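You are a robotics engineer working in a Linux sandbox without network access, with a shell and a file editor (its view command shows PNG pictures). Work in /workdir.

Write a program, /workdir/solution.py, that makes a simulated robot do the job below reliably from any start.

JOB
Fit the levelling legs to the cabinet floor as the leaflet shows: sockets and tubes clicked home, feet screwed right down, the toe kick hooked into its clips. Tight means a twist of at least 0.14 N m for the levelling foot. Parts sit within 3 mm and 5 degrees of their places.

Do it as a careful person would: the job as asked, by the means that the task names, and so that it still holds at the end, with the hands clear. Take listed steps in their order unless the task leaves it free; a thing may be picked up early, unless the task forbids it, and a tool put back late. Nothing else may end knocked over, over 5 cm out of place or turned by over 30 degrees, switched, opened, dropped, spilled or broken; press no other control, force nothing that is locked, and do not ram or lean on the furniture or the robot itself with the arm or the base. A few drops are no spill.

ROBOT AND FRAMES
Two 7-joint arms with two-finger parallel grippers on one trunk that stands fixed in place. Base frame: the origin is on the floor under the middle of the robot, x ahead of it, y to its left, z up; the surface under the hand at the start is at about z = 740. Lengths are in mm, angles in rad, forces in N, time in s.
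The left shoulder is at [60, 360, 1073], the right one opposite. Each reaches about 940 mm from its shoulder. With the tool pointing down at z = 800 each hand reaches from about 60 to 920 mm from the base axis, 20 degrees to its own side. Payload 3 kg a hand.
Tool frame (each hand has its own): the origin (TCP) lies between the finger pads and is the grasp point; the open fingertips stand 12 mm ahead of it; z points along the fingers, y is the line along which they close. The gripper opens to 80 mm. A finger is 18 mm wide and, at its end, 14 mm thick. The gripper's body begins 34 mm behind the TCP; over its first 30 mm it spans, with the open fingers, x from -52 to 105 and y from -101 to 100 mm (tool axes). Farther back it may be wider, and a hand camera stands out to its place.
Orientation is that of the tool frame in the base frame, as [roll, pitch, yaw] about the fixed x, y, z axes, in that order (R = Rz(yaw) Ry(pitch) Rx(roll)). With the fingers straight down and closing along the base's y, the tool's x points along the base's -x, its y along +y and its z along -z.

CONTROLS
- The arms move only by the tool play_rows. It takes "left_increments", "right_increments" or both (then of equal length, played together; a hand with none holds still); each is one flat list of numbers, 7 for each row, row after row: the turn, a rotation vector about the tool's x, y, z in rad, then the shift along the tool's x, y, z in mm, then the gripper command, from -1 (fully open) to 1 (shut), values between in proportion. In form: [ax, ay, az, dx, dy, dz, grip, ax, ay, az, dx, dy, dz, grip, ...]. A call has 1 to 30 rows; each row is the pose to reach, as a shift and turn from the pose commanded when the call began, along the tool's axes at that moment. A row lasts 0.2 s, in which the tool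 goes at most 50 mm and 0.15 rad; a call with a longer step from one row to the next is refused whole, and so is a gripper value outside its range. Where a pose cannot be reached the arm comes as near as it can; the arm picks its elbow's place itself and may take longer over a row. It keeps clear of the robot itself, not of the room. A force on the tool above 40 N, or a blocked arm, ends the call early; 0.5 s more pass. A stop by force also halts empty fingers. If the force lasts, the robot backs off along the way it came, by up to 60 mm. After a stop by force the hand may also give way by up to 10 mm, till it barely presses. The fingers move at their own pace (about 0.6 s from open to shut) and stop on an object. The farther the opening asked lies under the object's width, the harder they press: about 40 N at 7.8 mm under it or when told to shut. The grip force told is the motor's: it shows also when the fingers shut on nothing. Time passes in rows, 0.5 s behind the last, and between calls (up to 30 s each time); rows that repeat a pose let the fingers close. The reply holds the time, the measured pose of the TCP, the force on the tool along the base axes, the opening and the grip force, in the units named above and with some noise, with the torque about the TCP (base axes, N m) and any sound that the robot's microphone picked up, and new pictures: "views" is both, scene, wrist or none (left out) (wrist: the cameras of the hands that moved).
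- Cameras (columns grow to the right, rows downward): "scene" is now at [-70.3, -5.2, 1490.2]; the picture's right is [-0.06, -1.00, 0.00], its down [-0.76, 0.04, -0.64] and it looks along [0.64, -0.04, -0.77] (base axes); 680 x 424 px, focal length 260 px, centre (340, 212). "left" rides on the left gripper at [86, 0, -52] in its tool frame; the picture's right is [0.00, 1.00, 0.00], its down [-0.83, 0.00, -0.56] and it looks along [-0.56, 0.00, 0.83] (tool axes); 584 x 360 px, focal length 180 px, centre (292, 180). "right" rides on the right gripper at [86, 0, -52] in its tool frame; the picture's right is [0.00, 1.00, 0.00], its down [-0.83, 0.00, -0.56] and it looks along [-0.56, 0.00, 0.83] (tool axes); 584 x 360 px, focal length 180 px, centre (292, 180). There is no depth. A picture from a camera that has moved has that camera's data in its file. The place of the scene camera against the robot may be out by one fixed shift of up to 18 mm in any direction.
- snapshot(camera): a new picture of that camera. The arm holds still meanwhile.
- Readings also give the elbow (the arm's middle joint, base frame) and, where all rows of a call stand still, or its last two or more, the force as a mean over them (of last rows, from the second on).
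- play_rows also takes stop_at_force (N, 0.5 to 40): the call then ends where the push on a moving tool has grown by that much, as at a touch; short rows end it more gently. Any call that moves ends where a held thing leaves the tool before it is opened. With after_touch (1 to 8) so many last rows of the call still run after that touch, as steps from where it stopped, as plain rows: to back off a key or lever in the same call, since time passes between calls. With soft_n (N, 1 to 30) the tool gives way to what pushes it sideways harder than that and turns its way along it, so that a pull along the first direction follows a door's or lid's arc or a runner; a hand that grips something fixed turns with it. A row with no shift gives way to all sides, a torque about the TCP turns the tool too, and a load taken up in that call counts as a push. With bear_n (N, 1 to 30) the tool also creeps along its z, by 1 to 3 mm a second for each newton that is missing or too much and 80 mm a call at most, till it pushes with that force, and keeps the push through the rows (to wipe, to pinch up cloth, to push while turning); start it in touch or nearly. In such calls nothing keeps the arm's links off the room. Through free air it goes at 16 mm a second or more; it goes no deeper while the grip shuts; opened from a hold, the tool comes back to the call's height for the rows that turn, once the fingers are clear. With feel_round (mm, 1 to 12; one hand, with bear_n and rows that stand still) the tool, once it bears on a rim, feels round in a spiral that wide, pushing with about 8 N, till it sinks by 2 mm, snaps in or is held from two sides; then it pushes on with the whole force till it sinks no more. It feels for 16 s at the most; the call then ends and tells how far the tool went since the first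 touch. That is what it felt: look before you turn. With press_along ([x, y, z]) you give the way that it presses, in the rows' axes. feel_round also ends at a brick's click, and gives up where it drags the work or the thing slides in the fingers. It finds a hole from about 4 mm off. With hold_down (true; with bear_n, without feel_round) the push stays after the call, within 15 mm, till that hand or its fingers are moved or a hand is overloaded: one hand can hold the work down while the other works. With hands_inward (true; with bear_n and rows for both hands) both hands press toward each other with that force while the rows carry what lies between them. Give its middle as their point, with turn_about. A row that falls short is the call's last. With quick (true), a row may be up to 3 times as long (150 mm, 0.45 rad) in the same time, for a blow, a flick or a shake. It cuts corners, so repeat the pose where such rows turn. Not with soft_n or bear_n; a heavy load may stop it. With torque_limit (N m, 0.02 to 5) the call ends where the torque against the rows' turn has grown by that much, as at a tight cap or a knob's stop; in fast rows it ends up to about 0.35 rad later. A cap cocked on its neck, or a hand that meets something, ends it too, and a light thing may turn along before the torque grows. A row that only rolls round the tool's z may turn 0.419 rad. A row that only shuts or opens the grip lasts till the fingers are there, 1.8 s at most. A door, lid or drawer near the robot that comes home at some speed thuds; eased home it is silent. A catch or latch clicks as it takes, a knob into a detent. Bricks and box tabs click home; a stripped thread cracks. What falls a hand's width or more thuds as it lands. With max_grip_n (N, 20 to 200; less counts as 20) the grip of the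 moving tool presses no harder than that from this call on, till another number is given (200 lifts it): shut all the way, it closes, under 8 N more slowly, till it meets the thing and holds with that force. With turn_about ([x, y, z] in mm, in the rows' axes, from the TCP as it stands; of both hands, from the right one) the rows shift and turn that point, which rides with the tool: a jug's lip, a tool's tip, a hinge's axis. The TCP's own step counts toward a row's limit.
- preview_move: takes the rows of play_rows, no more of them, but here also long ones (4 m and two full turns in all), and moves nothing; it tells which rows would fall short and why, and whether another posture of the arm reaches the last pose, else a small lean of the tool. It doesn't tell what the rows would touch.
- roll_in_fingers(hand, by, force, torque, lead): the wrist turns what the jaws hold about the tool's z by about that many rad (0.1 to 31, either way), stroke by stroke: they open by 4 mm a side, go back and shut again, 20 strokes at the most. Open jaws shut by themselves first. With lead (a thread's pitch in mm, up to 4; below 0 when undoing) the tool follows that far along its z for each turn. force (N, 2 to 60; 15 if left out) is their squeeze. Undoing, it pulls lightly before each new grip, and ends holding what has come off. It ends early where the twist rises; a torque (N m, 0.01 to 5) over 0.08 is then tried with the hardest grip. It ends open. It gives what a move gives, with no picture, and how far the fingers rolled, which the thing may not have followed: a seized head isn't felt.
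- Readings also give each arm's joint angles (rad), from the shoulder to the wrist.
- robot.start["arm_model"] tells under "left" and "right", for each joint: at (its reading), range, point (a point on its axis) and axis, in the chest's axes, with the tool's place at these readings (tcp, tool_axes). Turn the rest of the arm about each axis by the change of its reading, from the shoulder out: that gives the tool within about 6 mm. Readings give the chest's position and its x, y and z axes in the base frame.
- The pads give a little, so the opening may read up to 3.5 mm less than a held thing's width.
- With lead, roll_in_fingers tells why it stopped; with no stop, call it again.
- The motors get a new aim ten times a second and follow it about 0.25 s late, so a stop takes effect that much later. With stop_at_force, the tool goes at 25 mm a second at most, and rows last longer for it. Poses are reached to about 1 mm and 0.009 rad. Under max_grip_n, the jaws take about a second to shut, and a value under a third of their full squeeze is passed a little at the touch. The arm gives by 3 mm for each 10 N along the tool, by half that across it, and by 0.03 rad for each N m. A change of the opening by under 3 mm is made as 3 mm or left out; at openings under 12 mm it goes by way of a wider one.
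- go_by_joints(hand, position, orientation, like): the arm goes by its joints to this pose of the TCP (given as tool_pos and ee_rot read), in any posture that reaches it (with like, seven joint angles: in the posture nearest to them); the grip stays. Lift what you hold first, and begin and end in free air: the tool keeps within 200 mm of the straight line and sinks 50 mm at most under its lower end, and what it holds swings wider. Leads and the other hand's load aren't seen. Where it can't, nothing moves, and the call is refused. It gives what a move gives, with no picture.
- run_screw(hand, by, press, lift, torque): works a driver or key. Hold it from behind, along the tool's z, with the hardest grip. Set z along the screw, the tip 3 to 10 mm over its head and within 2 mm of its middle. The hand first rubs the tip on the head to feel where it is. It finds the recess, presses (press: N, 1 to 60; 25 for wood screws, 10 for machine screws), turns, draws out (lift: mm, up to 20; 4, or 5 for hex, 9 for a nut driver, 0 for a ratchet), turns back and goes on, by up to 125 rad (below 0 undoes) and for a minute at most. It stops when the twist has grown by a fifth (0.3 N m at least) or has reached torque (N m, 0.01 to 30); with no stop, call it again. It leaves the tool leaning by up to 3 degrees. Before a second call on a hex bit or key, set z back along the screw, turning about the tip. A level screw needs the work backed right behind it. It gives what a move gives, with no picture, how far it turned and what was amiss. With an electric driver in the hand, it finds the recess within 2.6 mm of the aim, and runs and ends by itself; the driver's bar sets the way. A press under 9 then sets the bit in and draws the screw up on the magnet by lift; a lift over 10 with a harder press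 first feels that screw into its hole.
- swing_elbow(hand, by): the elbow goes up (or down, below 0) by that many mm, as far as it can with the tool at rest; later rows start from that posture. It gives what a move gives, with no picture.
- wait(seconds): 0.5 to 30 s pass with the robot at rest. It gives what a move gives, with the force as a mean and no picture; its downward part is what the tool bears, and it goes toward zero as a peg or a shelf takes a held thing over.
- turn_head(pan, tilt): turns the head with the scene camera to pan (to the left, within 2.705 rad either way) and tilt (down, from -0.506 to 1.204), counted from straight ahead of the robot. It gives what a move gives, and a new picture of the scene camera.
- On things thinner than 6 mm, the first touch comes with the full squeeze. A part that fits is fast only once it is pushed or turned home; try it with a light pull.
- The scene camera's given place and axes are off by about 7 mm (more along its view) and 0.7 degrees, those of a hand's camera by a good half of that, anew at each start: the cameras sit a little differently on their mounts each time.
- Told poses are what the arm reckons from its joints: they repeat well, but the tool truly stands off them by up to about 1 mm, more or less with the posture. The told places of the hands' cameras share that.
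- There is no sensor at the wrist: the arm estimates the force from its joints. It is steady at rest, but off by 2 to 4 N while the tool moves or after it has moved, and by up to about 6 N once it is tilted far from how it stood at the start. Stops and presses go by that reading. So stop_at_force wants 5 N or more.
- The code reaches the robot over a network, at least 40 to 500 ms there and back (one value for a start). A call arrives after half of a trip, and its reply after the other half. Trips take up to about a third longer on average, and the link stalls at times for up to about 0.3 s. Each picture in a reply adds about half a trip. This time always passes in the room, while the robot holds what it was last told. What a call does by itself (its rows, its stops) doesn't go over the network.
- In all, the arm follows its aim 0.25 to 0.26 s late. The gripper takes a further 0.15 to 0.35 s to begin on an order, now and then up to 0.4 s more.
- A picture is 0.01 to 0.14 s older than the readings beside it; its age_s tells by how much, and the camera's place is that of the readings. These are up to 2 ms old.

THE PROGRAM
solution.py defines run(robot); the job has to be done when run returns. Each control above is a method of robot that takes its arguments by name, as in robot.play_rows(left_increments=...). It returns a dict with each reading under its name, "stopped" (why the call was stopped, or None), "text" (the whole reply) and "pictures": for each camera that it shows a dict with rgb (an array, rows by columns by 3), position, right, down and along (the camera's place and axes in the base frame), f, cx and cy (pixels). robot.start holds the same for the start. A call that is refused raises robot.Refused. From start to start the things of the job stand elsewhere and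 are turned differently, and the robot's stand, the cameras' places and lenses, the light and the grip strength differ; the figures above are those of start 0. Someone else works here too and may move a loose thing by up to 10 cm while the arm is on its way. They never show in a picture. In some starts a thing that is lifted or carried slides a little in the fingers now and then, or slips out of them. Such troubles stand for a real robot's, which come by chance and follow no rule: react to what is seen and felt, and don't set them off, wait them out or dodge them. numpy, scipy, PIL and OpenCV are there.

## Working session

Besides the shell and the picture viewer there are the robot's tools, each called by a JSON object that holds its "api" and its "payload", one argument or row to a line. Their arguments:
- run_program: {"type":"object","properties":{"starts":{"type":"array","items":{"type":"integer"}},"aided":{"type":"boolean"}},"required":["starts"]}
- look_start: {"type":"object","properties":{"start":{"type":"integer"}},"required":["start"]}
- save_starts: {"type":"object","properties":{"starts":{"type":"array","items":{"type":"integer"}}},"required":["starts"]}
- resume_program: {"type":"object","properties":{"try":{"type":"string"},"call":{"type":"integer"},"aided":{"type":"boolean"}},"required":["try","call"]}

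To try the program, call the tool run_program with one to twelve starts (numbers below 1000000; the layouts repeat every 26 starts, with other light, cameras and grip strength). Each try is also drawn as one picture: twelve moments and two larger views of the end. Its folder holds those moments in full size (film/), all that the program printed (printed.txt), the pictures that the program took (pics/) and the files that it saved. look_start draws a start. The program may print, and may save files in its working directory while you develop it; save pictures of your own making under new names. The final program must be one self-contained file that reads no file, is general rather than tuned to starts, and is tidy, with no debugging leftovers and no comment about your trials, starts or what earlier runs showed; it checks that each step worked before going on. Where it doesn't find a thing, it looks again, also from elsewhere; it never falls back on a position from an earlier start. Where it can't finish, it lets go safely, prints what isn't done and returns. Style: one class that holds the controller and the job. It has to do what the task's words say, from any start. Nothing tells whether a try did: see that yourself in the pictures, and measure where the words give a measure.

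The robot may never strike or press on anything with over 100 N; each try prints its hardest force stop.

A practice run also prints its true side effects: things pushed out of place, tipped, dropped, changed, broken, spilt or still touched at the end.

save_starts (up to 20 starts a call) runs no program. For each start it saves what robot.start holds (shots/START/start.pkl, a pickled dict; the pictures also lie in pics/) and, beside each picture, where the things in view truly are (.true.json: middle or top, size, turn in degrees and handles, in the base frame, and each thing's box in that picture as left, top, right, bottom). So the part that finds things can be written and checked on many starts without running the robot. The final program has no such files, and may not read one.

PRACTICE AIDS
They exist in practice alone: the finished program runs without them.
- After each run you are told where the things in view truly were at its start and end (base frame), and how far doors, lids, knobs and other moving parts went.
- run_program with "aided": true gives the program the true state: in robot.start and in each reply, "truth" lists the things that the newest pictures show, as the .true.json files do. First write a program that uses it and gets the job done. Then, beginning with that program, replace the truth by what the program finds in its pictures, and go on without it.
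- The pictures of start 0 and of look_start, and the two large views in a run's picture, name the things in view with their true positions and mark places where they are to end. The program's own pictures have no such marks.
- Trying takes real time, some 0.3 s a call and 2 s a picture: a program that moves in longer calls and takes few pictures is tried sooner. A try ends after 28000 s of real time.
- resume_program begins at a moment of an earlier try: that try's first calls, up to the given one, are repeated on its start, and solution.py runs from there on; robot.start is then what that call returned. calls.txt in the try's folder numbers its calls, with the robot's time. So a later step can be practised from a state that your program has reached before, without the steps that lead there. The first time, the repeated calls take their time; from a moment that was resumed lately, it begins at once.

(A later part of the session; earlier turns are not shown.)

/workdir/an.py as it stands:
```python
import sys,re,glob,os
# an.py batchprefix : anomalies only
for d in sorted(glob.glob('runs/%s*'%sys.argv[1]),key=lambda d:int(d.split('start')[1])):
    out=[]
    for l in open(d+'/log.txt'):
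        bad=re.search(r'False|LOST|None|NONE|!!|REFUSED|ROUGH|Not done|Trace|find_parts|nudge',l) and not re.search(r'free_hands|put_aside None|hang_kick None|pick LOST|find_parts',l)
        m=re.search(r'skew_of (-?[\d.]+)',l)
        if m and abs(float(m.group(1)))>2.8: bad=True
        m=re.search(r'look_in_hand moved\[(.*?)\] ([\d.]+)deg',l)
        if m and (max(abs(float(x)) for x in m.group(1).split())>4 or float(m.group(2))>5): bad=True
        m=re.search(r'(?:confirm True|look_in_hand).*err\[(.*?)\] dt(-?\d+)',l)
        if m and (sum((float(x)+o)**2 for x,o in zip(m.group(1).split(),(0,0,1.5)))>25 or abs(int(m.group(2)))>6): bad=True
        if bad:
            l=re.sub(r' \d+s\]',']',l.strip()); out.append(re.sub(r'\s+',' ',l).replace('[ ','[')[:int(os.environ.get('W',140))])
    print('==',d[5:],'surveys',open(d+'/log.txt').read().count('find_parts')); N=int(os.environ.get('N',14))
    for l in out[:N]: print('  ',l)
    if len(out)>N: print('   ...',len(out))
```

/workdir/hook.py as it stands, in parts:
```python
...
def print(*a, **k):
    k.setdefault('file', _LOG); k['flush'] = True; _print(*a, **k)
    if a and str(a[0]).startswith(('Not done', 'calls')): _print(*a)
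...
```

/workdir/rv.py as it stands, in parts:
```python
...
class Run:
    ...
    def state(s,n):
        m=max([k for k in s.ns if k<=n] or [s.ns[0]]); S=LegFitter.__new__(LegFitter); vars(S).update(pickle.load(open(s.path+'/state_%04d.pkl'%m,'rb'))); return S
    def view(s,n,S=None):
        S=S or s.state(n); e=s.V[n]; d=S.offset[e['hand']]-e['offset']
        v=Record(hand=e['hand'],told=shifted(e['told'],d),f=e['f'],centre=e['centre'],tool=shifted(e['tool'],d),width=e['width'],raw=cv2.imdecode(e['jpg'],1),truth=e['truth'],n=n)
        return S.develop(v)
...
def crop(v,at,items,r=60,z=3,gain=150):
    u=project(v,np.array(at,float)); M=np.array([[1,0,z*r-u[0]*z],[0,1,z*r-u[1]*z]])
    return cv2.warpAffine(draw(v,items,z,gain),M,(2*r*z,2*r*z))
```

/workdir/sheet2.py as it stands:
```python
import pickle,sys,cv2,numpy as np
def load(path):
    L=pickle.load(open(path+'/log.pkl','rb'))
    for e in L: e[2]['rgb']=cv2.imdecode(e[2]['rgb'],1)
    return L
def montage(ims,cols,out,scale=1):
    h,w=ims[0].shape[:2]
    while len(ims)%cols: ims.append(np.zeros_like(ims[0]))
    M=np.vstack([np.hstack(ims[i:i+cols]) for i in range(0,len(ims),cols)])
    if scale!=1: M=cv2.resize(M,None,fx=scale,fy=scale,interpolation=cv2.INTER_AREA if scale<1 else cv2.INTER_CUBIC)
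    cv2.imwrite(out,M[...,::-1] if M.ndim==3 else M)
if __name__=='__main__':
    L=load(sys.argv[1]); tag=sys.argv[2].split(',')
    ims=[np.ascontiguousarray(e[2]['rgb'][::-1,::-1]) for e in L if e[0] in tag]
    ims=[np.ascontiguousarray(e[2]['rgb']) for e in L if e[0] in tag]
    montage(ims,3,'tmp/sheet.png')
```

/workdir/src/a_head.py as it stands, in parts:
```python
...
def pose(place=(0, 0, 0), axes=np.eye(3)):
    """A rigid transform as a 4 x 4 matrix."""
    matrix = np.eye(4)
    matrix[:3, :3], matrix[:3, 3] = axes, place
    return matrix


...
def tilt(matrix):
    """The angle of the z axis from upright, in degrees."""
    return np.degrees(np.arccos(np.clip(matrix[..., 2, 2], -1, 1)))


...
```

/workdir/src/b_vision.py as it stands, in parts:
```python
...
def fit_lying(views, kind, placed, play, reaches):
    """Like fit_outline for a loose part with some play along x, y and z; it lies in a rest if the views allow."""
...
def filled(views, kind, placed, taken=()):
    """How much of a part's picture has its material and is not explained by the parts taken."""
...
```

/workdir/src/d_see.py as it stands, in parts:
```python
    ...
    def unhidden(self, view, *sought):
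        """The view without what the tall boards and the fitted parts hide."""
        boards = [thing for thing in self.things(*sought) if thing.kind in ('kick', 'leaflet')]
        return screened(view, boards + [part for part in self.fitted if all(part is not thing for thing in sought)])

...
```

{"api": "run_program", "payload": {
  "starts": [104,109,110,111,112,113,114,115,116,117,118,129],
  "aided": true
}}

```text
start 104: the program ran to its end; ended at 1799 s after 790 calls; force stops 0; side effects: none; picture: runs/022_start104/film.png
truly, at the start (base frame, mm): toe kick clip middle [487.0, -234.0, 749.0], turned -31.0 degrees; toe kick clip middle [547.0, -347.0, 749.0], turned 72.0 degrees; toe kick board middle [615.0, -430.0, 791.0], turned 0.0 degrees; leg socket middle [610.0, 414.0, 760.0], turned -52.0 degrees; leg tube middle [571.0, 297.0, 755.0], turned 104.0 degrees; levelling foot middle [588.0, -268.0, 757.0], turned -154.0 degrees; leg socket middle [641.0, 246.0, 766.0], turned -90.0 degrees; leg tube middle [424.0, 276.0, 755.0], turned 9.0 degrees; levelling foot middle [792.0, -161.0, 760.0], turned -77.0 degrees; leg socket middle [752.0, 411.0, 760.0], turned 44.0 degrees; leg tube middle [555.0, 221.0, 755.0], turned 172.0 degrees; levelling foot middle [770.0, -245.0, 762.0], turned -123.0 degrees; leg socket middle [780.0, 258.0, 761.0], turned -2.0 degrees; leg tube middle [487.0, 426.0, 755.0], turned -64.0 degrees; levelling foot middle [780.0, -373.0, 757.0], turned 103.0 degrees; cabinet floor panel middle [610.0, -10.0, 749.0], turned -90.0 degrees
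truly, at the end (base frame, mm): toe kick clip middle [560.0, 90.0, 795.0], turned -90.0 degrees; toe kick clip middle [558.0, -110.0, 795.0], turned -89.0 degrees; toe kick board middle [526.0, -9.0, 804.0], turned -90.0 degrees; leg socket middle [700.0, 89.0, 766.0], turned 22.0 degrees; leg tube middle [700.0, 89.0, 800.0], turned 148.0 degrees; levelling foot middle [569.0, -110.0, 834.0], turned 12.0 degrees; leg socket middle [570.0, 90.0, 766.0], turned -90.0 degrees; leg tube middle [570.0, 90.0, 800.0], turned 167.0 degrees; levelling foot middle [699.0, -111.0, 834.0], turned -92.0 degrees; leg socket middle [569.0, -110.0, 766.0], turned -47.0 degrees; leg tube middle [569.0, -110.0, 800.0], turned -133.0 degrees; levelling foot middle [570.0, 90.0, 834.0], turned 163.0 degrees; leg socket middle [699.0, -111.0, 766.0], turned -119.0 degrees; leg tube middle [699.0, -111.0, 800.0], turned -85.0 degrees; levelling foot middle [700.0, 89.0, 834.0], turned -138.0 degrees
calls 788 rss 317 time 1799 cpu 72

start 109: the program ran to its end; ended at 3629 s after 1985 calls; force stops 0; side effects: none; picture: runs/022_start109/film.png
truly, at the start (base frame, mm): toe kick clip middle [515.0, -319.0, 749.0], turned -125.0 degrees; toe kick clip middle [571.0, -413.0, 749.0], turned 95.0 degrees; toe kick board middle [615.0, -530.0, 791.0], turned 0.0 degrees; leg socket middle [641.0, 234.0, 766.0], turned -90.0 degrees; leg tube middle [509.0, 116.0, 755.0], turned 123.0 degrees; levelling foot middle [720.0, -484.0, 757.0], turned 154.0 degrees; leg socket middle [662.0, 87.0, 761.0], turned 98.0 degrees; leg tube middle [482.0, 233.0, 755.0], turned -151.0 degrees; levelling foot middle [561.0, -584.0, 760.0], turned -84.0 degrees; leg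 socket middle [864.0, 255.0, 760.0], turned -113.0 degrees; leg tube middle [577.0, 125.0, 755.0], turned -105.0 degrees; levelling foot middle [646.0, -304.0, 762.0], turned -117.0 degrees; leg socket middle [785.0, 150.0, 761.0], turned -46.0 degrees; leg tube middle [514.0, 313.0, 755.0], turned 142.0 degrees; levelling foot middle [777.0, -392.0, 760.0], turned 73.0 degrees; cabinet floor panel middle [610.0, -110.0, 749.0], turned -90.0 degrees
truly, at the end (base frame, mm): toe kick clip middle [558.0, -9.0, 795.0], turned -87.0 degrees; toe kick clip middle [559.0, -208.0, 795.0], turned -91.0 degrees; toe kick board middle [615.0, -530.0, 791.0], turned 0.0 degrees; leg socket middle [699.0, -9.0, 766.0], turned 0.0 degrees; leg tube middle [569.0, -9.0, 800.0], turned 34.0 degrees; levelling foot middle [502.0, -139.0, 775.0], turned 108.0 degrees; leg socket middle [569.0, -9.0, 766.0], turned -169.0 degrees; leg tube middle [699.0, -9.0, 800.0], turned -121.0 degrees; levelling foot middle [569.0, -9.0, 834.0], turned -100.0 degrees; leg socket middle [569.0, -209.0, 766.0], turned 37.0 degrees; leg tube middle [699.0, -209.0, 800.0], turned 41.0 degrees; levelling foot middle [699.0, -209.0, 834.0], turned 56.0 degrees; leg socket middle [699.0, -209.0, 766.0], turned -33.0 degrees; leg tube middle [569.0, -209.0, 800.0], turned -170.0 degrees; levelling foot middle [699.0, -9.0, 834.0], turned 74.0 degrees
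Not done: 3 of 4 foot parts are fitted, and none of the later steps
calls 1985 rss 312 time 3628 cpu 136

start 110: the program ran to its end; ended at 1608 s after 702 calls; force stops 0; side effects: none; picture: runs/022_start110/film.png
truly, at the start (base frame, mm): toe kick clip middle [565.0, -366.0, 749.0], turned -82.0 degrees; toe kick clip middle [484.0, -433.0, 749.0], turned -104.0 degrees; toe kick board middle [615.0, -530.0, 791.0], turned 0.0 degrees; leg socket middle [705.0, 289.0, 761.0], turned 8.0 degrees; leg tube middle [456.0, 126.0, 755.0], turned -71.0 degrees; levelling foot middle [802.0, -161.0, 760.0], turned -122.0 degrees; leg socket middle [641.0, 146.0, 766.0], turned -90.0 degrees; leg tube middle [556.0, 235.0, 755.0], turned 122.0 degrees; levelling foot middle [427.0, -348.0, 760.0], turned -56.0 degrees; leg socket middle [802.0, 255.0, 760.0], turned 38.0 degrees; leg tube middle [571.0, 140.0, 776.0], turned -76.0 degrees; levelling foot middle [860.0, -446.0, 760.0], turned -144.0 degrees; leg socket middle [792.0, 152.0, 760.0], turned 32.0 degrees; leg tube middle [614.0, 347.0, 755.0], turned 9.0 degrees; levelling foot middle [644.0, -632.0, 760.0], turned -40.0 degrees; cabinet floor panel middle [610.0, -110.0, 749.0], turned -90.0 degrees
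truly, at the end (base frame, mm): toe kick clip middle [558.0, -211.0, 795.0], turned -88.0 degrees; toe kick clip middle [559.0, -11.0, 795.0], turned -89.0 degrees; toe kick board middle [526.0, -110.0, 804.0], turned -90.0 degrees; leg socket middle [700.0, -11.0, 766.0], turned 101.0 degrees; leg tube middle [570.0, -10.0, 800.0], turned 15.0 degrees; levelling foot middle [570.0, -10.0, 834.0], turned -108.0 degrees; leg socket middle [570.0, -10.0, 766.0], turned -91.0 degrees; leg tube middle [700.0, -11.0, 800.0], turned -158.0 degrees; levelling foot middle [699.0, -211.0, 834.0], turned -40.0 degrees; leg socket middle [569.0, -210.0, 766.0], turned 53.0 degrees; leg tube middle [569.0, -210.0, 800.0], turned -97.0 degrees; levelling foot middle [700.0, -11.0, 834.0], turned -145.0 degrees; leg socket middle [699.0, -211.0, 766.0], turned 45.0 degrees; leg tube middle [699.0, -211.0, 800.0], turned -149.0 degrees; levelling foot middle [569.0, -210.0, 834.0], turned -158.0 degrees
calls 702 rss 310 time 1608 cpu 61

start 111: the program ran to its end; ended at 2023 s after 1118 calls; force stops 0; side effects: wl leg on the floor; picture: runs/022_start111/film.png
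truly, at the start (base frame, mm): toe kick clip middle [471.0, -228.0, 749.0], turned -66.0 degrees; toe kick clip middle [491.0, -338.0, 749.0], turned 9.0 degrees; toe kick board middle [615.0, -430.0, 791.0], turned 0.0 degrees; leg socket middle [641.0, 334.0, 766.0], turned -90.0 degrees; leg tube middle [467.0, 217.0, 755.0], turned 19.0 degrees; levelling foot middle [491.0, -525.0, 760.0], turned 174.0 degrees; leg socket middle [683.0, 184.0, 761.0], turned 29.0 degrees; leg tube middle [480.0, 398.0, 755.0], turned -170.0 degrees; levelling foot middle [828.0, -332.0, 760.0], turned -126.0 degrees; leg socket middle [788.0, 331.0, 761.0], turned -168.0 degrees; leg tube middle [561.0, 242.0, 755.0], turned 102.0 degrees; levelling foot middle [786.0, -233.0, 760.0], turned 123.0 degrees; leg socket middle [795.0, 227.0, 761.0], turned -83.0 degrees; leg tube middle [588.0, 417.0, 755.0], turned 109.0 degrees; levelling foot middle [594.0, -328.0, 760.0], turned 154.0 degrees; cabinet floor panel middle [610.0, -10.0, 749.0], turned -90.0 degrees
truly, at the end (base frame, mm): toe kick clip middle [471.0, -228.0, 749.0], turned -66.0 degrees; toe kick clip middle [491.0, -338.0, 749.0], turned 9.0 degrees; toe kick board middle [615.0, -430.0, 791.0], turned 0.0 degrees; leg socket middle [569.0, -110.0, 766.0], turned 0.0 degrees; leg tube middle [362.0, 66.0, 15.0], turned -179.0 degrees; levelling foot middle [491.0, -525.0, 760.0], turned 174.0 degrees; leg socket middle [699.0, 90.0, 766.0], turned 122.0 degrees; leg tube middle [699.0, 90.0, 800.0], turned 166.0 degrees; levelling foot middle [828.0, -332.0, 760.0], turned -126.0 degrees; leg socket middle [569.0, 90.0, 766.0], turned -95.0 degrees; leg tube middle [569.0, 90.0, 800.0], turned -102.0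 degrees; levelling foot middle [786.0, -233.0, 760.0], turned 123.0 degrees; leg socket middle [699.0, -110.0, 766.0], turned -72.0 degrees; leg tube middle [569.0, -110.0, 800.0], turned -95.0 degrees; levelling foot middle [594.0, -328.0, 760.0], turned 154.0 degrees
Not done: 3 of 4 tube parts are fitted, and none of the later steps
calls 1118 rss 360 time 2022 cpu 124

start 112: the program ran to its end; ended at 1534 s after 665 calls; force stops 0; side effects: none; picture: runs/022_start112/film.png
truly, at the start (base frame, mm): toe kick clip middle [519.0, -299.0, 749.0], turned -177.0 degrees; toe kick clip middle [524.0, -381.0, 749.0], turned -101.0 degrees; toe kick board middle [615.0, -480.0, 791.0], turned 0.0 degrees; leg socket middle [590.0, 378.0, 760.0], turned -8.0 degrees; leg tube middle [485.0, 173.0, 755.0], turned 18.0 degrees; levelling foot middle [705.0, -239.0, 760.0], turned 171.0 degrees; leg socket middle [632.0, 138.0, 761.0], turned -156.0 degrees; leg tube middle [433.0, 289.0, 755.0], turned -24.0 degrees; levelling foot middle [641.0, -384.0, 763.0], turned -90.0 degrees; leg socket middle [793.0, 300.0, 761.0], turned -69.0 degrees; leg tube middle [559.0, 166.0, 755.0], turned -98.0 degrees; levelling foot middle [812.0, -323.0, 760.0], turned 176.0 degrees; leg socket middle [729.0, 196.0, 766.0], turned -90.0 degrees; leg tube middle [536.0, 244.0, 755.0], turned -164.0 degrees; levelling foot middle [625.0, -573.0, 760.0], turned -26.0 degrees; cabinet floor panel middle [610.0, -60.0, 749.0], turned -90.0 degrees
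truly, at the end (base frame, mm): toe kick clip middle [560.0, 39.0, 795.0], turned -91.0 degrees; toe kick clip middle [559.0, -160.0, 795.0], turned -90.0 degrees; toe kick board middle [528.0, -61.0, 804.0], turned -90.0 degrees; leg socket middle [569.0, -160.0, 766.0], turned 81.0 degrees; leg tube middle [569.0, -160.0, 800.0], turned -136.0 degrees; levelling foot middle [569.0, -160.0, 834.0], turned -160.0 degrees; leg socket middle [570.0, 40.0, 766.0], turned -57.0 degrees; leg tube middle [570.0, 40.0, 800.0], turned -170.0 degrees; levelling foot middle [570.0, 40.0, 834.0], turned 2.0 degrees; leg socket middle [699.0, -161.0, 766.0], turned -147.0 degrees; leg tube middle [700.0, 39.0, 800.0], turned -165.0 degrees; levelling foot middle [700.0, 39.0, 834.0], turned 146.0 degrees; leg socket middle [700.0, 39.0, 766.0], turned 0.0 degrees; leg tube middle [699.0, -161.0, 800.0], turned 109.0 degrees; levelling foot middle [699.0, -161.0, 834.0], turned -130.0 degrees
calls 665 rss 275 time 1534 cpu 50

start 113: the program ran to its end; ended at 1602 s after 735 calls; force stops 0; side effects: none; picture: runs/022_start113/film.png
truly, at the start (base frame, mm): toe kick clip middle [468.0, -228.0, 749.0], turned -173.0 degrees; toe kick clip middle [561.0, -258.0, 749.0], turned -27.0 degrees; toe kick board middle [615.0, -380.0, 791.0], turned 0.0 degrees; leg socket middle [621.0, 451.0, 761.0], turned -148.0 degrees; leg tube middle [437.0, 255.0, 755.0], turned -172.0 degrees; levelling foot middle [590.0, -162.0, 760.0], turned -173.0 degrees; leg socket middle [641.0, 296.0, 766.0], turned -90.0 degrees; leg tube middle [497.0, 494.0, 755.0], turned -131.0 degrees; levelling foot middle [641.0, -284.0, 763.0], turned -90.0 degrees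; leg socket middle [749.0, 444.0, 761.0], turned 151.0 degrees; leg tube middle [563.0, 281.0, 755.0], turned 15.0 degrees; levelling foot middle [841.0, -118.0, 760.0], turned 56.0 degrees; leg socket middle [787.0, 289.0, 761.0], turned 73.0 degrees; leg tube middle [552.0, 350.0, 755.0], turned -21.0 degrees; levelling foot middle [784.0, -314.0, 760.0], turned -128.0 degrees; cabinet floor panel middle [610.0, 40.0, 749.0], turned -90.0 degrees
truly, at the end (base frame, mm): toe kick clip middle [559.0, -60.0, 795.0], turned -90.0 degrees; toe kick clip middle [560.0, 140.0, 795.0], turned -90.0 degrees; toe kick board middle [526.0, 41.0, 804.0], turned -91.0 degrees; leg socket middle [569.0, -59.0, 766.0], turned 124.0 degrees; leg tube middle [700.0, 140.0, 800.0], turned 160.0 degrees; levelling foot middle [569.0, -59.0, 834.0], turned -127.0 degrees; leg socket middle [700.0, 140.0, 766.0], turned -90.0 degrees; leg tube middle [569.0, -59.0, 800.0], turned -166.0 degrees; levelling foot middle [699.0, -60.0, 834.0], turned -14.0 degrees; leg socket middle [699.0, -60.0, 766.0], turned 50.0 degrees; leg tube middle [699.0, -60.0, 800.0], turned -52.0 degrees; levelling foot middle [570.0, 141.0, 834.0], turned -34.0 degrees; leg socket middle [570.0, 141.0, 766.0], turned 62.0 degrees; leg tube middle [570.0, 141.0, 800.0], turned 75.0 degrees; levelling foot middle [700.0, 140.0, 834.0], turned -67.0 degrees
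calls 735 rss 312 time 1602 cpu 56

start 114: the program ran to its end; ended at 1656 s after 691 calls; force stops 0; side effects: none; picture: runs/022_start114/film.png
truly, at the start (base frame, mm): toe kick clip middle [534.0, -284.0, 749.0], turned -123.0 degrees; toe kick clip middle [600.0, -372.0, 749.0], turned 72.0 degrees; toe kick board middle [665.0, -430.0, 791.0], turned 0.0 degrees; leg socket middle [672.0, 391.0, 761.0], turned -74.0 degrees; leg tube middle [533.0, 198.0, 755.0], turned -126.0 degrees; levelling foot middle [643.0, -286.0, 760.0], turned -109.0 degrees; leg socket middle [702.0, 186.0, 761.0], turned 15.0 degrees; leg tube middle [600.0, 460.0, 755.0], turned 40.0 degrees; levelling foot middle [656.0, -527.0, 760.0], turned 38.0 degrees; leg socket middle [836.0, 334.0, 761.0], turned 52.0 degrees; leg tube middle [508.0, 294.0, 755.0], turned -68.0 degrees; levelling foot middle [821.0, -301.0, 762.0], turned -117.0 degrees; leg socket middle [779.0, 246.0, 766.0], turned -90.0 degrees; leg tube middle [591.0, 379.0, 755.0], turned 119.0 degrees; levelling foot middle [843.0, -209.0, 760.0], turned 73.0 degrees; cabinet floor panel middle [660.0, -10.0, 749.0], turned -90.0 degrees
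truly, at the end (base frame, mm): toe kick clip middle [609.0, 90.0, 795.0], turned -90.0 degrees; toe kick clip middle [608.0, -110.0, 795.0], turned -90.0 degrees; toe kick board middle [574.0, -9.0, 804.0], turned -90.0 degrees; leg socket middle [619.0, -110.0, 766.0], turned 19.0 degrees; leg tube middle [749.0, -110.0, 800.0], turned 165.0 degrees; levelling foot middle [619.0, -110.0, 834.0], turned 71.0 degrees; leg socket middle [750.0, 90.0, 766.0], turned 90.0 degrees; leg tube middle [619.0, -110.0, 800.0], turned -1.0 degrees; levelling foot middle [620.0, 90.0, 834.0], turned -82.0 degrees; leg socket middle [749.0, -110.0, 766.0], turned 11.0 degrees; leg tube middle [620.0, 90.0, 800.0], turned 83.0 degrees; levelling foot middle [750.0, 90.0, 834.0], turned 131.0 degrees; leg socket middle [620.0, 90.0, 766.0], turned 89.0 degrees; leg tube middle [750.0, 90.0, 800.0], turned 20.0 degrees; levelling foot middle [749.0, -110.0, 834.0], turned 88.0 degrees
calls 691 rss 267 time 1656 cpu 50

start 115: the program ran to its end; ended at 1595 s after 715 calls; force stops 0; side effects: none; picture: runs/022_start115/film.png
truly, at the start (base frame, mm): toe kick clip middle [539.0, -259.0, 749.0], turned 74.0 degrees; toe kick clip middle [514.0, -408.0, 749.0], turned -174.0 degrees; toe kick board middle [615.0, -480.0, 791.0], turned 0.0 degrees; leg socket middle [703.0, 382.0, 760.0], turned 161.0 degrees; leg tube middle [448.0, 196.0, 755.0], turned -111.0 degrees; levelling foot middle [877.0, -240.0, 760.0], turned 57.0 degrees; leg socket middle [641.0, 196.0, 766.0], turned -90.0 degrees; leg tube middle [540.0, 226.0, 755.0], turned 30.0 degrees; levelling foot middle [641.0, -384.0, 763.0], turned -90.0 degrees; leg socket middle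 [729.0, 284.0, 766.0], turned -90.0 degrees; leg tube middle [548.0, 140.0, 755.0], turned 10.0 degrees; levelling foot middle [847.0, -383.0, 760.0], turned 58.0 degrees; leg socket middle [729.0, 196.0, 766.0], turned -90.0 degrees; leg tube middle [569.0, 298.0, 776.0], turned -86.0 degrees; levelling foot middle [557.0, -572.0, 760.0], turned 163.0 degrees; cabinet floor panel middle [610.0, -60.0, 749.0], turned -90.0 degrees
truly, at the end (base frame, mm): toe kick clip middle [557.0, -159.0, 795.0], turned -91.0 degrees; toe kick clip middle [559.0, 41.0, 795.0], turned -89.0 degrees; toe kick board middle [525.0, -58.0, 804.0], turned -91.0 degrees; leg socket middle [699.0, 41.0, 766.0], turned 146.0 degrees; leg tube middle [569.0, 41.0, 800.0], turned 65.0 degrees; levelling foot middle [569.0, -159.0, 834.0], turned -167.0 degrees; leg socket middle [699.0, -159.0, 766.0], turned 91.0 degrees; leg tube middle [699.0, -159.0, 800.0], turned -14.0 degrees; levelling foot middle [569.0, 41.0, 834.0], turned 2.0 degrees; leg socket middle [569.0, 41.0, 766.0], turned -150.0 degrees; leg tube middle [569.0, -159.0, 800.0], turned -33.0 degrees; levelling foot middle [699.0, -159.0, 834.0], turned -106.0 degrees; leg socket middle [569.0, -159.0, 766.0], turned -90.0 degrees; leg tube middle [699.0, 41.0, 800.0], turned -138.0 degrees; levelling foot middle [699.0, 41.0, 834.0], turned 88.0 degrees
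calls 715 rss 307 time 1595 cpu 60

start 116: the program ran to its end; ended at 1499 s after 659 calls; force stops 0; side effects: none; picture: runs/022_start116/film.png
truly, at the start (base frame, mm): toe kick clip middle [618.0, -379.0, 749.0], turned -80.0 degrees; toe kick clip middle [568.0, -481.0, 749.0], turned 176.0 degrees; toe kick board middle [665.0, -580.0, 791.0], turned 0.0 degrees; leg socket middle [527.0, 260.0, 760.0], turned 110.0 degrees; leg tube middle [601.0, 40.0, 755.0], turned 14.0 degrees; levelling foot middle [475.0, -396.0, 760.0], turned -143.0 degrees; leg socket middle [691.0, 96.0, 766.0], turned -90.0 degrees; leg tube middle [511.0, 92.0, 755.0], turned 94.0 degrees; levelling foot middle [883.0, -509.0, 760.0], turned -97.0 degrees; leg socket middle [783.0, 250.0, 760.0], turned -102.0 degrees; leg tube middle [582.0, 101.0, 776.0], turned -107.0 degrees; levelling foot middle [829.0, -409.0, 760.0], turned 169.0 degrees; leg socket middle [779.0, 96.0, 766.0], turned -90.0 degrees; leg tube middle [617.0, 176.0, 755.0], turned -156.0 degrees; levelling foot middle [552.0, -674.0, 760.0], turned -34.0 degrees; cabinet floor panel middle [660.0, -160.0, 749.0], turned -90.0 degrees
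truly, at the end (base frame, mm): toe kick clip middle [608.0, -259.0, 795.0], turned -91.0 degrees; toe kick clip middle [609.0, -59.0, 795.0], turned -89.0 degrees; toe kick board middle [575.0, -159.0, 804.0], turned -90.0 degrees; leg socket middle [749.0, -59.0, 766.0], turned -114.0 degrees; leg tube middle [619.0, -59.0, 800.0], turned -166.0 degrees; levelling foot middle [619.0, -59.0, 834.0], turned -145.0 degrees; leg socket middle [749.0, -259.0, 766.0], turned 60.0 degrees; leg tube middle [749.0, -259.0, 800.0], turned 148.0 degrees; levelling foot middle [619.0, -259.0, 834.0], turned -62.0 degrees; leg socket middle [619.0, -59.0, 766.0], turned -13.0 degrees; leg tube middle [749.0, -59.0, 800.0], turned -167.0 degrees; levelling foot middle [749.0, -259.0, 834.0], turned 171.0 degrees; leg socket middle [619.0, -259.0, 766.0], turned -121.0 degrees; leg tube middle [619.0, -259.0, 800.0], turned -81.0 degrees; levelling foot middle [749.0, -59.0, 834.0], turned -139.0 degrees
calls 659 rss 270 time 1499 cpu 54

start 117: the program ran to its end; ended at 1515 s after 698 calls; force stops 0; side effects: none; picture: runs/022_start117/film.png
truly, at the start (base frame, mm): toe kick clip middle [472.0, -370.0, 749.0], turned 92.0 degrees; toe kick clip middle [561.0, -403.0, 749.0], turned 157.0 degrees; toe kick board middle [615.0, -530.0, 791.0], turned 0.0 degrees; leg socket middle [641.0, 234.0, 766.0], turned -90.0 degrees; leg tube middle [540.0, 78.0, 755.0], turned 86.0 degrees; levelling foot middle [641.0, -346.0, 763.0], turned -90.0 degrees; leg socket middle [641.0, 82.0, 761.0], turned -96.0 degrees; leg tube middle [478.0, 172.0, 755.0], turned 109.0 degrees; levelling foot middle [683.0, -617.0, 760.0], turned -86.0 degrees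; leg socket middle [799.0, 240.0, 761.0], turned -92.0 degrees; leg tube middle [568.0, 129.0, 755.0], turned -53.0 degrees; levelling foot middle [801.0, -71.0, 760.0], turned 109.0 degrees; leg socket middle [724.0, 84.0, 761.0], turned -79.0 degrees; leg tube middle [553.0, 243.0, 755.0], turned -180.0 degrees; levelling foot middle [861.0, -394.0, 760.0], turned 36.0 degrees; cabinet floor panel middle [610.0, -110.0, 749.0], turned -90.0 degrees
truly, at the end (base frame, mm): toe kick clip middle [559.0, -211.0, 795.0], turned -90.0 degrees; toe kick clip middle [560.0, -11.0, 795.0], turned -91.0 degrees; toe kick board middle [527.0, -111.0, 804.0], turned -90.0 degrees; leg socket middle [569.0, -211.0, 766.0], turned -90.0 degrees; leg tube middle [699.0, -211.0, 800.0], turned -162.0 degrees; levelling foot middle [570.0, -11.0, 834.0], turned 166.0 degrees; leg socket middle [700.0, -11.0, 766.0], turned -26.0 degrees; leg tube middle [700.0, -11.0, 800.0], turned -121.0 degrees; levelling foot middle [700.0, -11.0, 834.0], turned 169.0 degrees; leg socket middle [699.0, -211.0, 766.0], turned -74.0 degrees; leg tube middle [570.0, -11.0, 800.0], turned -135.0 degrees; levelling foot middle [699.0, -211.0, 834.0], turned 95.0 degrees; leg socket middle [570.0, -11.0, 766.0], turned -4.0 degrees; leg tube middle [569.0, -211.0, 800.0], turned 49.0 degrees; levelling foot middle [569.0, -211.0, 834.0], turned 35.0 degrees
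calls 698 rss 279 time 1515 cpu 59

start 118: the program ran to its end; ended at 1476 s after 682 calls; force stops 0; side effects: none; picture: runs/022_start118/film.png
truly, at the start (base frame, mm): toe kick clip middle [453.0, -116.0, 749.0], turned -53.0 degrees; toe kick clip middle [576.0, -225.0, 749.0], turned -112.0 degrees; toe kick board middle [615.0, -330.0, 791.0], turned 0.0 degrees; leg socket middle [537.0, 535.0, 760.0], turned 71.0 degrees; leg tube middle [490.0, 321.0, 755.0], turned 0.0 degrees; levelling foot middle [570.0, -423.0, 760.0], turned -34.0 degrees; leg socket middle [641.0, 346.0, 766.0], turned -90.0 degrees; leg tube middle [464.0, 389.0, 755.0], turned 37.0 degrees; levelling foot middle [535.0, -105.0, 760.0], turned 13.0 degrees; leg socket middle [741.0, 519.0, 760.0], turned 24.0 degrees; leg tube middle [567.0, 364.0, 755.0], turned 88.0 degrees; levelling foot middle [798.0, -78.0, 760.0], turned 99.0 degrees; leg socket middle [781.0, 352.0, 761.0], turned 79.0 degrees; leg tube middle [588.0, 435.0, 776.0], turned -103.0 degrees; levelling foot middle [713.0, -289.0, 757.0], turned 0.0 degrees; cabinet floor panel middle [610.0, 90.0, 749.0], turned -90.0 degrees
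truly, at the end (base frame, mm): toe kick clip middle [559.0, 191.0, 795.0], turned -90.0 degrees; toe kick clip middle [558.0, -9.0, 795.0], turned -90.0 degrees; toe kick board middle [526.0, 92.0, 804.0], turned -90.0 degrees; leg socket middle [699.0, 191.0, 766.0], turned 73.0 degrees; leg tube middle [699.0, 191.0, 800.0], turned 179.0 degrees; levelling foot middle [569.0, 191.0, 834.0], turned -149.0 degrees; leg socket middle [569.0, -9.0, 766.0], turned 0.0 degrees; leg tube middle [569.0, 191.0, 800.0], turned 134.0 degrees; levelling foot middle [699.0, -9.0, 834.0], turned 73.0 degrees; leg socket middle [699.0, -9.0, 766.0], turned -21.0 degrees; leg tube middle [569.0, -9.0, 800.0], turned 59.0 degrees; levelling foot middle [569.0, -9.0, 834.0], turned 27.0 degrees; leg socket middle [569.0, 191.0, 766.0], turned 80.0 degrees; leg tube middle [699.0, -9.0, 800.0], turned -119.0 degrees; levelling foot middle [699.0, 191.0, 834.0], turned 147.0 degrees
calls 682 rss 273 time 1476 cpu 49

start 129: the program ran to its end; ended at 1402 s after 621 calls; force stops 0; side effects: none; picture: runs/022_start129/film.png
truly, at the start (base frame, mm): toe kick clip middle [556.0, -153.0, 749.0], turned -77.0 degrees; toe kick clip middle [475.0, -178.0, 749.0], turned -12.0 degrees; toe kick board middle [615.0, -380.0, 791.0], turned 0.0 degrees; leg socket middle [642.0, 441.0, 761.0], turned -150.0 degrees; leg tube middle [441.0, 254.0, 755.0], turned -156.0 degrees; levelling foot middle [586.0, -265.0, 757.0], turned -85.0 degrees; leg socket middle [641.0, 296.0, 766.0], turned -90.0 degrees; leg tube middle [475.0, 387.0, 755.0], turned -55.0 degrees; levelling foot middle [753.0, -494.0, 760.0], turned 127.0 degrees; leg socket middle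 [739.0, 450.0, 760.0], turned -169.0 degrees; leg tube middle [558.0, 252.0, 755.0], turned -21.0 degrees; levelling foot middle [741.0, -154.0, 762.0], turned 179.0 degrees; leg socket middle [729.0, 296.0, 766.0], turned -90.0 degrees; leg tube middle [573.0, 334.0, 755.0], turned 64.0 degrees; levelling foot middle [781.0, -269.0, 757.0], turned 66.0 degrees; cabinet floor panel middle [610.0, 40.0, 749.0], turned -90.0 degrees
truly, at the end (base frame, mm): toe kick clip middle [559.0, -60.0, 795.0], turned -90.0 degrees; toe kick clip middle [560.0, 140.0, 795.0], turned -91.0 degrees; toe kick board middle [526.0, 40.0, 804.0], turned -91.0 degrees; leg socket middle [571.0, 140.0, 766.0], turned -55.0 degrees; leg tube middle [569.0, -60.0, 800.0], turned -166.0 degrees; levelling foot middle [701.0, 139.0, 834.0], turned 101.0 degrees; leg socket middle [569.0, -60.0, 766.0], turned -8.0 degrees; leg tube middle [571.0, 140.0, 800.0], turned 104.0 degrees; levelling foot middle [571.0, 140.0, 834.0], turned 21.0 degrees; leg socket middle [699.0, -61.0, 766.0], turned -65.0 degrees; leg tube middle [701.0, 139.0, 800.0], turned -29.0 degrees; levelling foot middle [699.0, -61.0, 834.0], turned 101.0 degrees; leg socket middle [701.0, 139.0, 766.0], turned -89.0 degrees; leg tube middle [699.0, -61.0, 800.0], turned 134.0 degrees; levelling foot middle [569.0, -60.0, 834.0], turned -80.0 degrees
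calls 620 rss 266 time 1402 cpu 47
```

```bash
cd /workdir; W=120 N=12 python3 an.py 022
```

```text
== 022_start104 surveys 2
   [251] plan right ROUGH tube at[571. 297. 754.] t85 lean30 gap2 cost34 -> rest t0 lean55 at[501. -11.]
   [259] pick False
   [259] plan right ROUGH tube at[424. 276. 754.] t89 lean0 gap10 cost41 -> rest t89 lean0 at[677. -11.]
   [274] look_in_hand None w28.5
   [288] confirm False tube t89 v1.9 err[11. 6.4 -0.8] dt-0
   [388] plan right ROUGH tube at[571. 297. 754.] t85 lean29 gap2 cost39 -> rest t0 lean55 at[500. -10.]
   [396] pick False
   REFUSED 554 go_by_joints it found no way there; nothing moved
   REFUSED 667 go_by_joints it found no way there; nothing moved
== 022_start109 surveys 26
   [173] confirm False socket t30 v0.0 err[-59.7 62.1 -2.4] dt1
   [361] look_in_hand moved[-5.1 -0. 2.7] 1.3deg w29.0 err[0.2 0.5 -4.9] dt1
   [598] skew_of 3.1deg err[-1.3 1.4 -0.9] dt0 dyaw0
   [713] plan right ROUGH foot at[719. -482. 756.] t58 lean30 gap6 cost47 -> rest t59 lean29 at[498. -162.]
   [741] undisturbed False
   [833] undisturbed False
   [883] undisturbed False
   [936] confirm False foot t59 v0.0 err[-0.9 1.6 -0.9] dt0
   [991] confirm False foot t59 v0.0 err[-1.1 2. -0.6] dt0
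   [1042] undisturbed False
   [1093] undisturbed False
   [1146] confirm False foot t59 v0.0 err[-0.9 1.6 -1.3] dt0
   ... 28
== 022_start110 surveys 2
   [78] confirm False socket t0 v0.0 err[-51. -49.4 -1.8] dt-29
   [509] skew_of -3.4deg err[-0.3 -1.5 -1. ] dt0 dyaw1
== 022_start111 surveys 14
   [243] look_in_hand moved[-5.2 0. 2.7] 1.1deg w29.4 err[-0.4 -0.9 -4.8] dt1
   !! 266 534s go_by_joints l -> [558.0, 8.3, 929.9] F[-0.3, -0.7, -0.9] w0.0 ['heard: thud', 'stopped (left hand): the hel
   [266] travel False
   !! 267 536s play_rows l 5x[0. 0. 0. -1.] -> [556.5, 7.0, 930.8] F[0.0, -0.5, -0.3] w80.0 ['heard: thud']
   [559] look_in_hand moved[-4.1 0. 2.8] 0.1deg w28.8 err[-0.3 0.1 -3.9] dt0
   [582] look_in_hand moved[-1.6 0.1 9.2] 3.2deg w29.0 err[-2.2 0.1 -0.6] dt3
   [592] plan NONE
   [641] confirm False tube t76 v0.0 err[-166. 512.5 -38.7] dt77
   [644] confirm False tube t76 v0.0 err[-166. 512.5 -38.7] dt77
   [647] confirm False tube t76 v0.0 err[-166. 512.5 -38.7] dt77
   [650] confirm False tube t76 v0.0 err[-166. 512.5 -38.7] dt77
   [654] undisturbed False
   ... 33
== 022_start112 surveys 1
   [577] plan right ROUGH foot at[705. -241. 759.] t36 lean9 gap2 cost35 -> rest t0 lean44 at[499. -116.]
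   [651] look_in_hand moved[0.5 0.1 5.2] 0.8deg w11.9 err[0.2 -0.8 -6.7] dt1
== 022_start113 surveys 2
   [253] confirm False tube t88 v1.1 err[30.2 4.7 0.9] dt-2
== 022_start114 surveys 1
   [398] look_in_hand moved[-4.2 -0. 2.2] 1.6deg w28.9 err[0.4 0.7 -3.6] dt1
   [454] plan right ROUGH clip at[589. -369. 748.] t0 lean20 gap5 cost27 -> rest t0 lean19 at[547. -10.]
   [537] reach False
== 022_start115 surveys 2
   [200] confirm True tube t90 v1.0 err[-5.4 0.6 -2.9] dt0
   [231] confirm True tube t88 v1.7 err[-27.4 -42.2 -1.8] dt-1
   [376] look_in_hand None w29.4
   [379] look_in_hand moved[-2.1 -0. -0.8] 5.6deg w29.4 err[0.3 0. -1.2] dt4
== 022_start116 surveys 1
   [325] look_in_hand None w29.6
== 022_start117 surveys 1
   [203] confirm False tube t89 v0.7 err[0.4 -2.4 0.3] dt-0
   [206] confirm True tube t89 v0.7 err[4.7 4.7 0.3] dt-0
   [209] confirm False tube t89 v0.7 err[4.7 4.7 0.3] dt-0
   [399] look_in_hand moved[-2. -0.1 4.1] 4.5deg w28.9 err[1.5 -0.5 -4.6] dt4
   [646] skew_of 3.1deg err[0.1 -1.1 -1.3] dt0 dyaw2
== 022_start118 surveys 1
   [414] plan left ROUGH clip at[584. -228. 748.] t0 lean20 gap6 cost27 -> rest t0 lean19 at[630. 147.]
== 022_start129 surveys 1
   [111] look_in_hand moved[-0.4 -0.1 8.8] 0.4deg w41.2 err[-1.2 -0. -2.1] dt-2
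   REFUSED 240 go_by_joints it found no way there; nothing moved
   [507] look_in_hand moved[0.2 -0. 6.2] 1.1deg w47.2 err[-0. -0.1 -2.2] dt0
   [592] look_in_hand moved[0.2 0. 11.2] 0.8deg w11.8 err[-1.6 0.1 1.8] dt0
```

```bash
cd /workdir && awk '{n=$1; if (n ~ /^\[/) n=substr(n,2)+0; if (n+0>=243 && n+0<=268) print}' runs/022_start111/trace.txt | cut -c1-150; grep -B6 "^232 " runs/013_start6/trace.txt | cut -c1-150; cat > t1.py <<'EOF'
from rv import *
ims=[]
R=Run('runs/022_start109')
for n in (741,833,936,991):
    S=R.state(n-1); v=R.view(n,S); p=[q for q in S.loose if q.kind=='foot' and tilt(q.pose)>40][0]
    u=S.unhidden(v,p); print(n,p.pose[:3,3],'filled',filled([u],'foot',p.pose), 'share',fit_lying([u],'foot',p.pose,[1,1,.1],(5,4,3,2))[1],[(t['centre'],t['tilt']) for t in v.truth if 'foot' in t['name'] and t['centre'][2]<800])
    a=crop(v,p.pose[:3,3],[('foot',p.pose)],70,2); v.rgb=np.dstack([v.tones['grey']//2,u.visible//4,v.tones['grey']//2]); b=crop(v,p.pose[:3,3],[('foot',p.pose)],70,2)
    ims.append(np.vstack([a,b]))
cv2.imwrite('tmp/o.png',np.hstack(ims)[:,:,::-1])
EOF
python3 t1.py
```

```text
  [243 483s] look_in_hand moved[-5.2  0.   2.7] 1.1deg w29.4 err[-0.4 -0.9 -4.8] dt1
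244 489s play_rows r {'stop_at_force': 12} 10x[-54.8  -0.1  78.1   1. ] -> [497.4, -5.3, 844.7] F[1.0, -0.3, -1.1] w29.4 
245 490s play_rows r {'stop_at_force': 12} 1x[-0.  -0.2 -1.3  1. ] -> [497.7, -3.9, 846.3] F[1.2, -0.8, -1.8] w29.4 
246 491s play_rows r {'stop_at_force': 12} 1x[-0.7  0.1  0.7  1. ] -> [497.4, -4.2, 844.6] F[1.7, -0.3, -1.5] w29.4 
247 497s play_rows r {'stop_at_force': 6} 25x[-31.1  -0.3  18.7   1. ] -> [498.3, -3.8, 811.8] F[1.5, 0.1, 0.2] w29.4 ["stopped in row 25 (right hand)
248 499s play_rows r  5x[ 0.   0.   0.  -0.1] -> [498.3, -3.8, 811.8] F[1.3, 0.1, -0.1] w46.2 
249 501s play_rows r  4x[  0.    0.  -45.   -0.1] -> [497.8, 34.2, 834.9] F[0.8, -1.0, -0.3] w46.2 
250 502s play_rows r  3x[ 59.2   0.2 -35.7  -0.1] -> [498.2, 34.6, 904.0] F[1.3, -0.1, -2.6] w46.2 
  [250 502s] plan left tube at[498. -10. 794.] t0 lean0 gap12 cost3 -> fit
251 506s go_by_joints r   -> [413.7, -292.1, 982.4] F[2.1, 2.0, -1.3] w46.2 
252 509s go_by_joints r   -> [329.7, -620.0, 1010.8] F[2.5, 1.6, -1.5] w46.2 
253 511s go_by_joints l   -> [414.4, 305.0, 976.8] F[0.7, 0.0, 0.2] w58.2 
254 514s go_by_joints l   -> [497.7, -10.0, 891.8] F[-0.1, -0.4, 0.1] w58.2 
255 516s play_rows l  5x[ 0.   0.   0.  -0.4] -> [497.7, -9.6, 891.9] F[-0.1, -0.4, 0.1] w54.2 
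256 517s wait l   -> [497.7, -9.6, 891.9] F[0.0, -0.3, 0.1] w54.2 
258 520s play_rows l  3x[ 0.   0.1 41.4 -0.4] -> [497.9, -9.9, 850.8] F[0.4, -0.9, 1.3] w54.2 
259 521s wait l   -> [498.0, -9.8, 850.9] F[0.4, -0.9, 0.9] w54.2 
  [260 521s] confirm True tube t0 v1.9 err[-1.  -0.5 -0.5] dt0
261 523s play_rows l {'stop_at_force': 12} 3x[ 0.5 -1.1 23.4 -0.4] -> [497.7, -8.8, 827.3] F[0.6, -0.2, 1.4] w54.2 
262 525s play_rows l {'stop_at_force': 9} 4x[ 0.6  0.  21.8 -0.4] -> [498.5, -8.4, 805.1] F[0.8, -1.2, 1.5] w54.2 
263 527s play_rows l  5x[0. 0. 0. 1.] -> [498.5, -8.4, 805.3] F[1.0, -1.2, 1.5] w28.8 
264 530s play_rows l {'stop_at_force': 10} 6x[  0.1   0.  -25.    1. ] -> [498.8, -8.5, 830.6] F[0.8, -1.5, -1.0] w28.8 
265 531s play_rows l  4x[  0.5  -0.  -97.5   1. ] -> [498.5, -8.5, 927.8] F[0.0, -0.7, -1.1] w28.8 
266 534s go_by_joints l   -> [558.0, 8.3, 929.9] F[-0.3, -0.7, -0.9] w0.0 ['heard: thud', 'stopped (left hand): the held thing left the tool; the comm
  [266 534s] travel False
267 536s play_rows l  5x[ 0.  0.  0. -1.] -> [556.5, 7.0, 930.8] F[0.0, -0.5, -0.3] w80.0 ['heard: thud']
  [267 536s] free_hands None
268 540s go_by_joints l   -> [501.2, 13.7, 923.7] F[0.8, 1.0, -1.9] w80.0 
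  [226 448s] confirm True tube t89 v5.1 err[-1.2  0.5 -3.6] dt-0
227 450s play_rows r  2x[ 0.1  0.4 24.  -0. ] -> [441.0, 166.2, 773.3] F[-1.0, 1.2, 1.3] w40.6 
228 452s play_rows r {'stop_at_force': 9} 4x[-0.2  0.1 21.1 -0. ] -> [445.6, 154.0, 756.6] F[0.8, 2.5, 1.4] w40.6 
229 454s play_rows r  5x[0. 0. 0. 1.] -> [445.6, 153.9, 756.5] F[1.0, 2.6, 1.7] w29.3 
230 455s play_rows r  4x[ 16.1   0.  -19.1   1. ] -> [445.3, 153.7, 781.7] F[0.2, 0.1, 1.0] w29.3 
231 457s play_rows r  5x[ 76.6   0.1 -91.    1. ] -> [444.7, 152.9, 900.8] F[0.4, 0.9, -0.2] w29.3 
232 460s go_by_joints r   -> [509.7, 52.2, 898.4] F[0.0, -2.0, -0.5] w0.0 ['stopped (right hand): the held thing left the tool; the commanded pose is 
741 [ 497.8  -162.09  774.27] filled 0.13569627638515555 share 0.03076923076923077 [([502.0, -139.0, 775.0], 59)]
833 [ 501.87 -138.    771.4 ] filled 0.2180400301345876 share 0.6842105263157895 [([502.0, -139.0, 775.0], 59)]
936 [ 501.13 -137.45  774.1 ] filled 0.2651990613689695 share 0.8454545454545455 [([502.0, -139.0, 775.0], 59)]
991 [ 500.94 -137.    774.38] filled 0.23774921314239256 share 0.7927927927927928 [([502.0, -139.0, 775.0], 59)]
```

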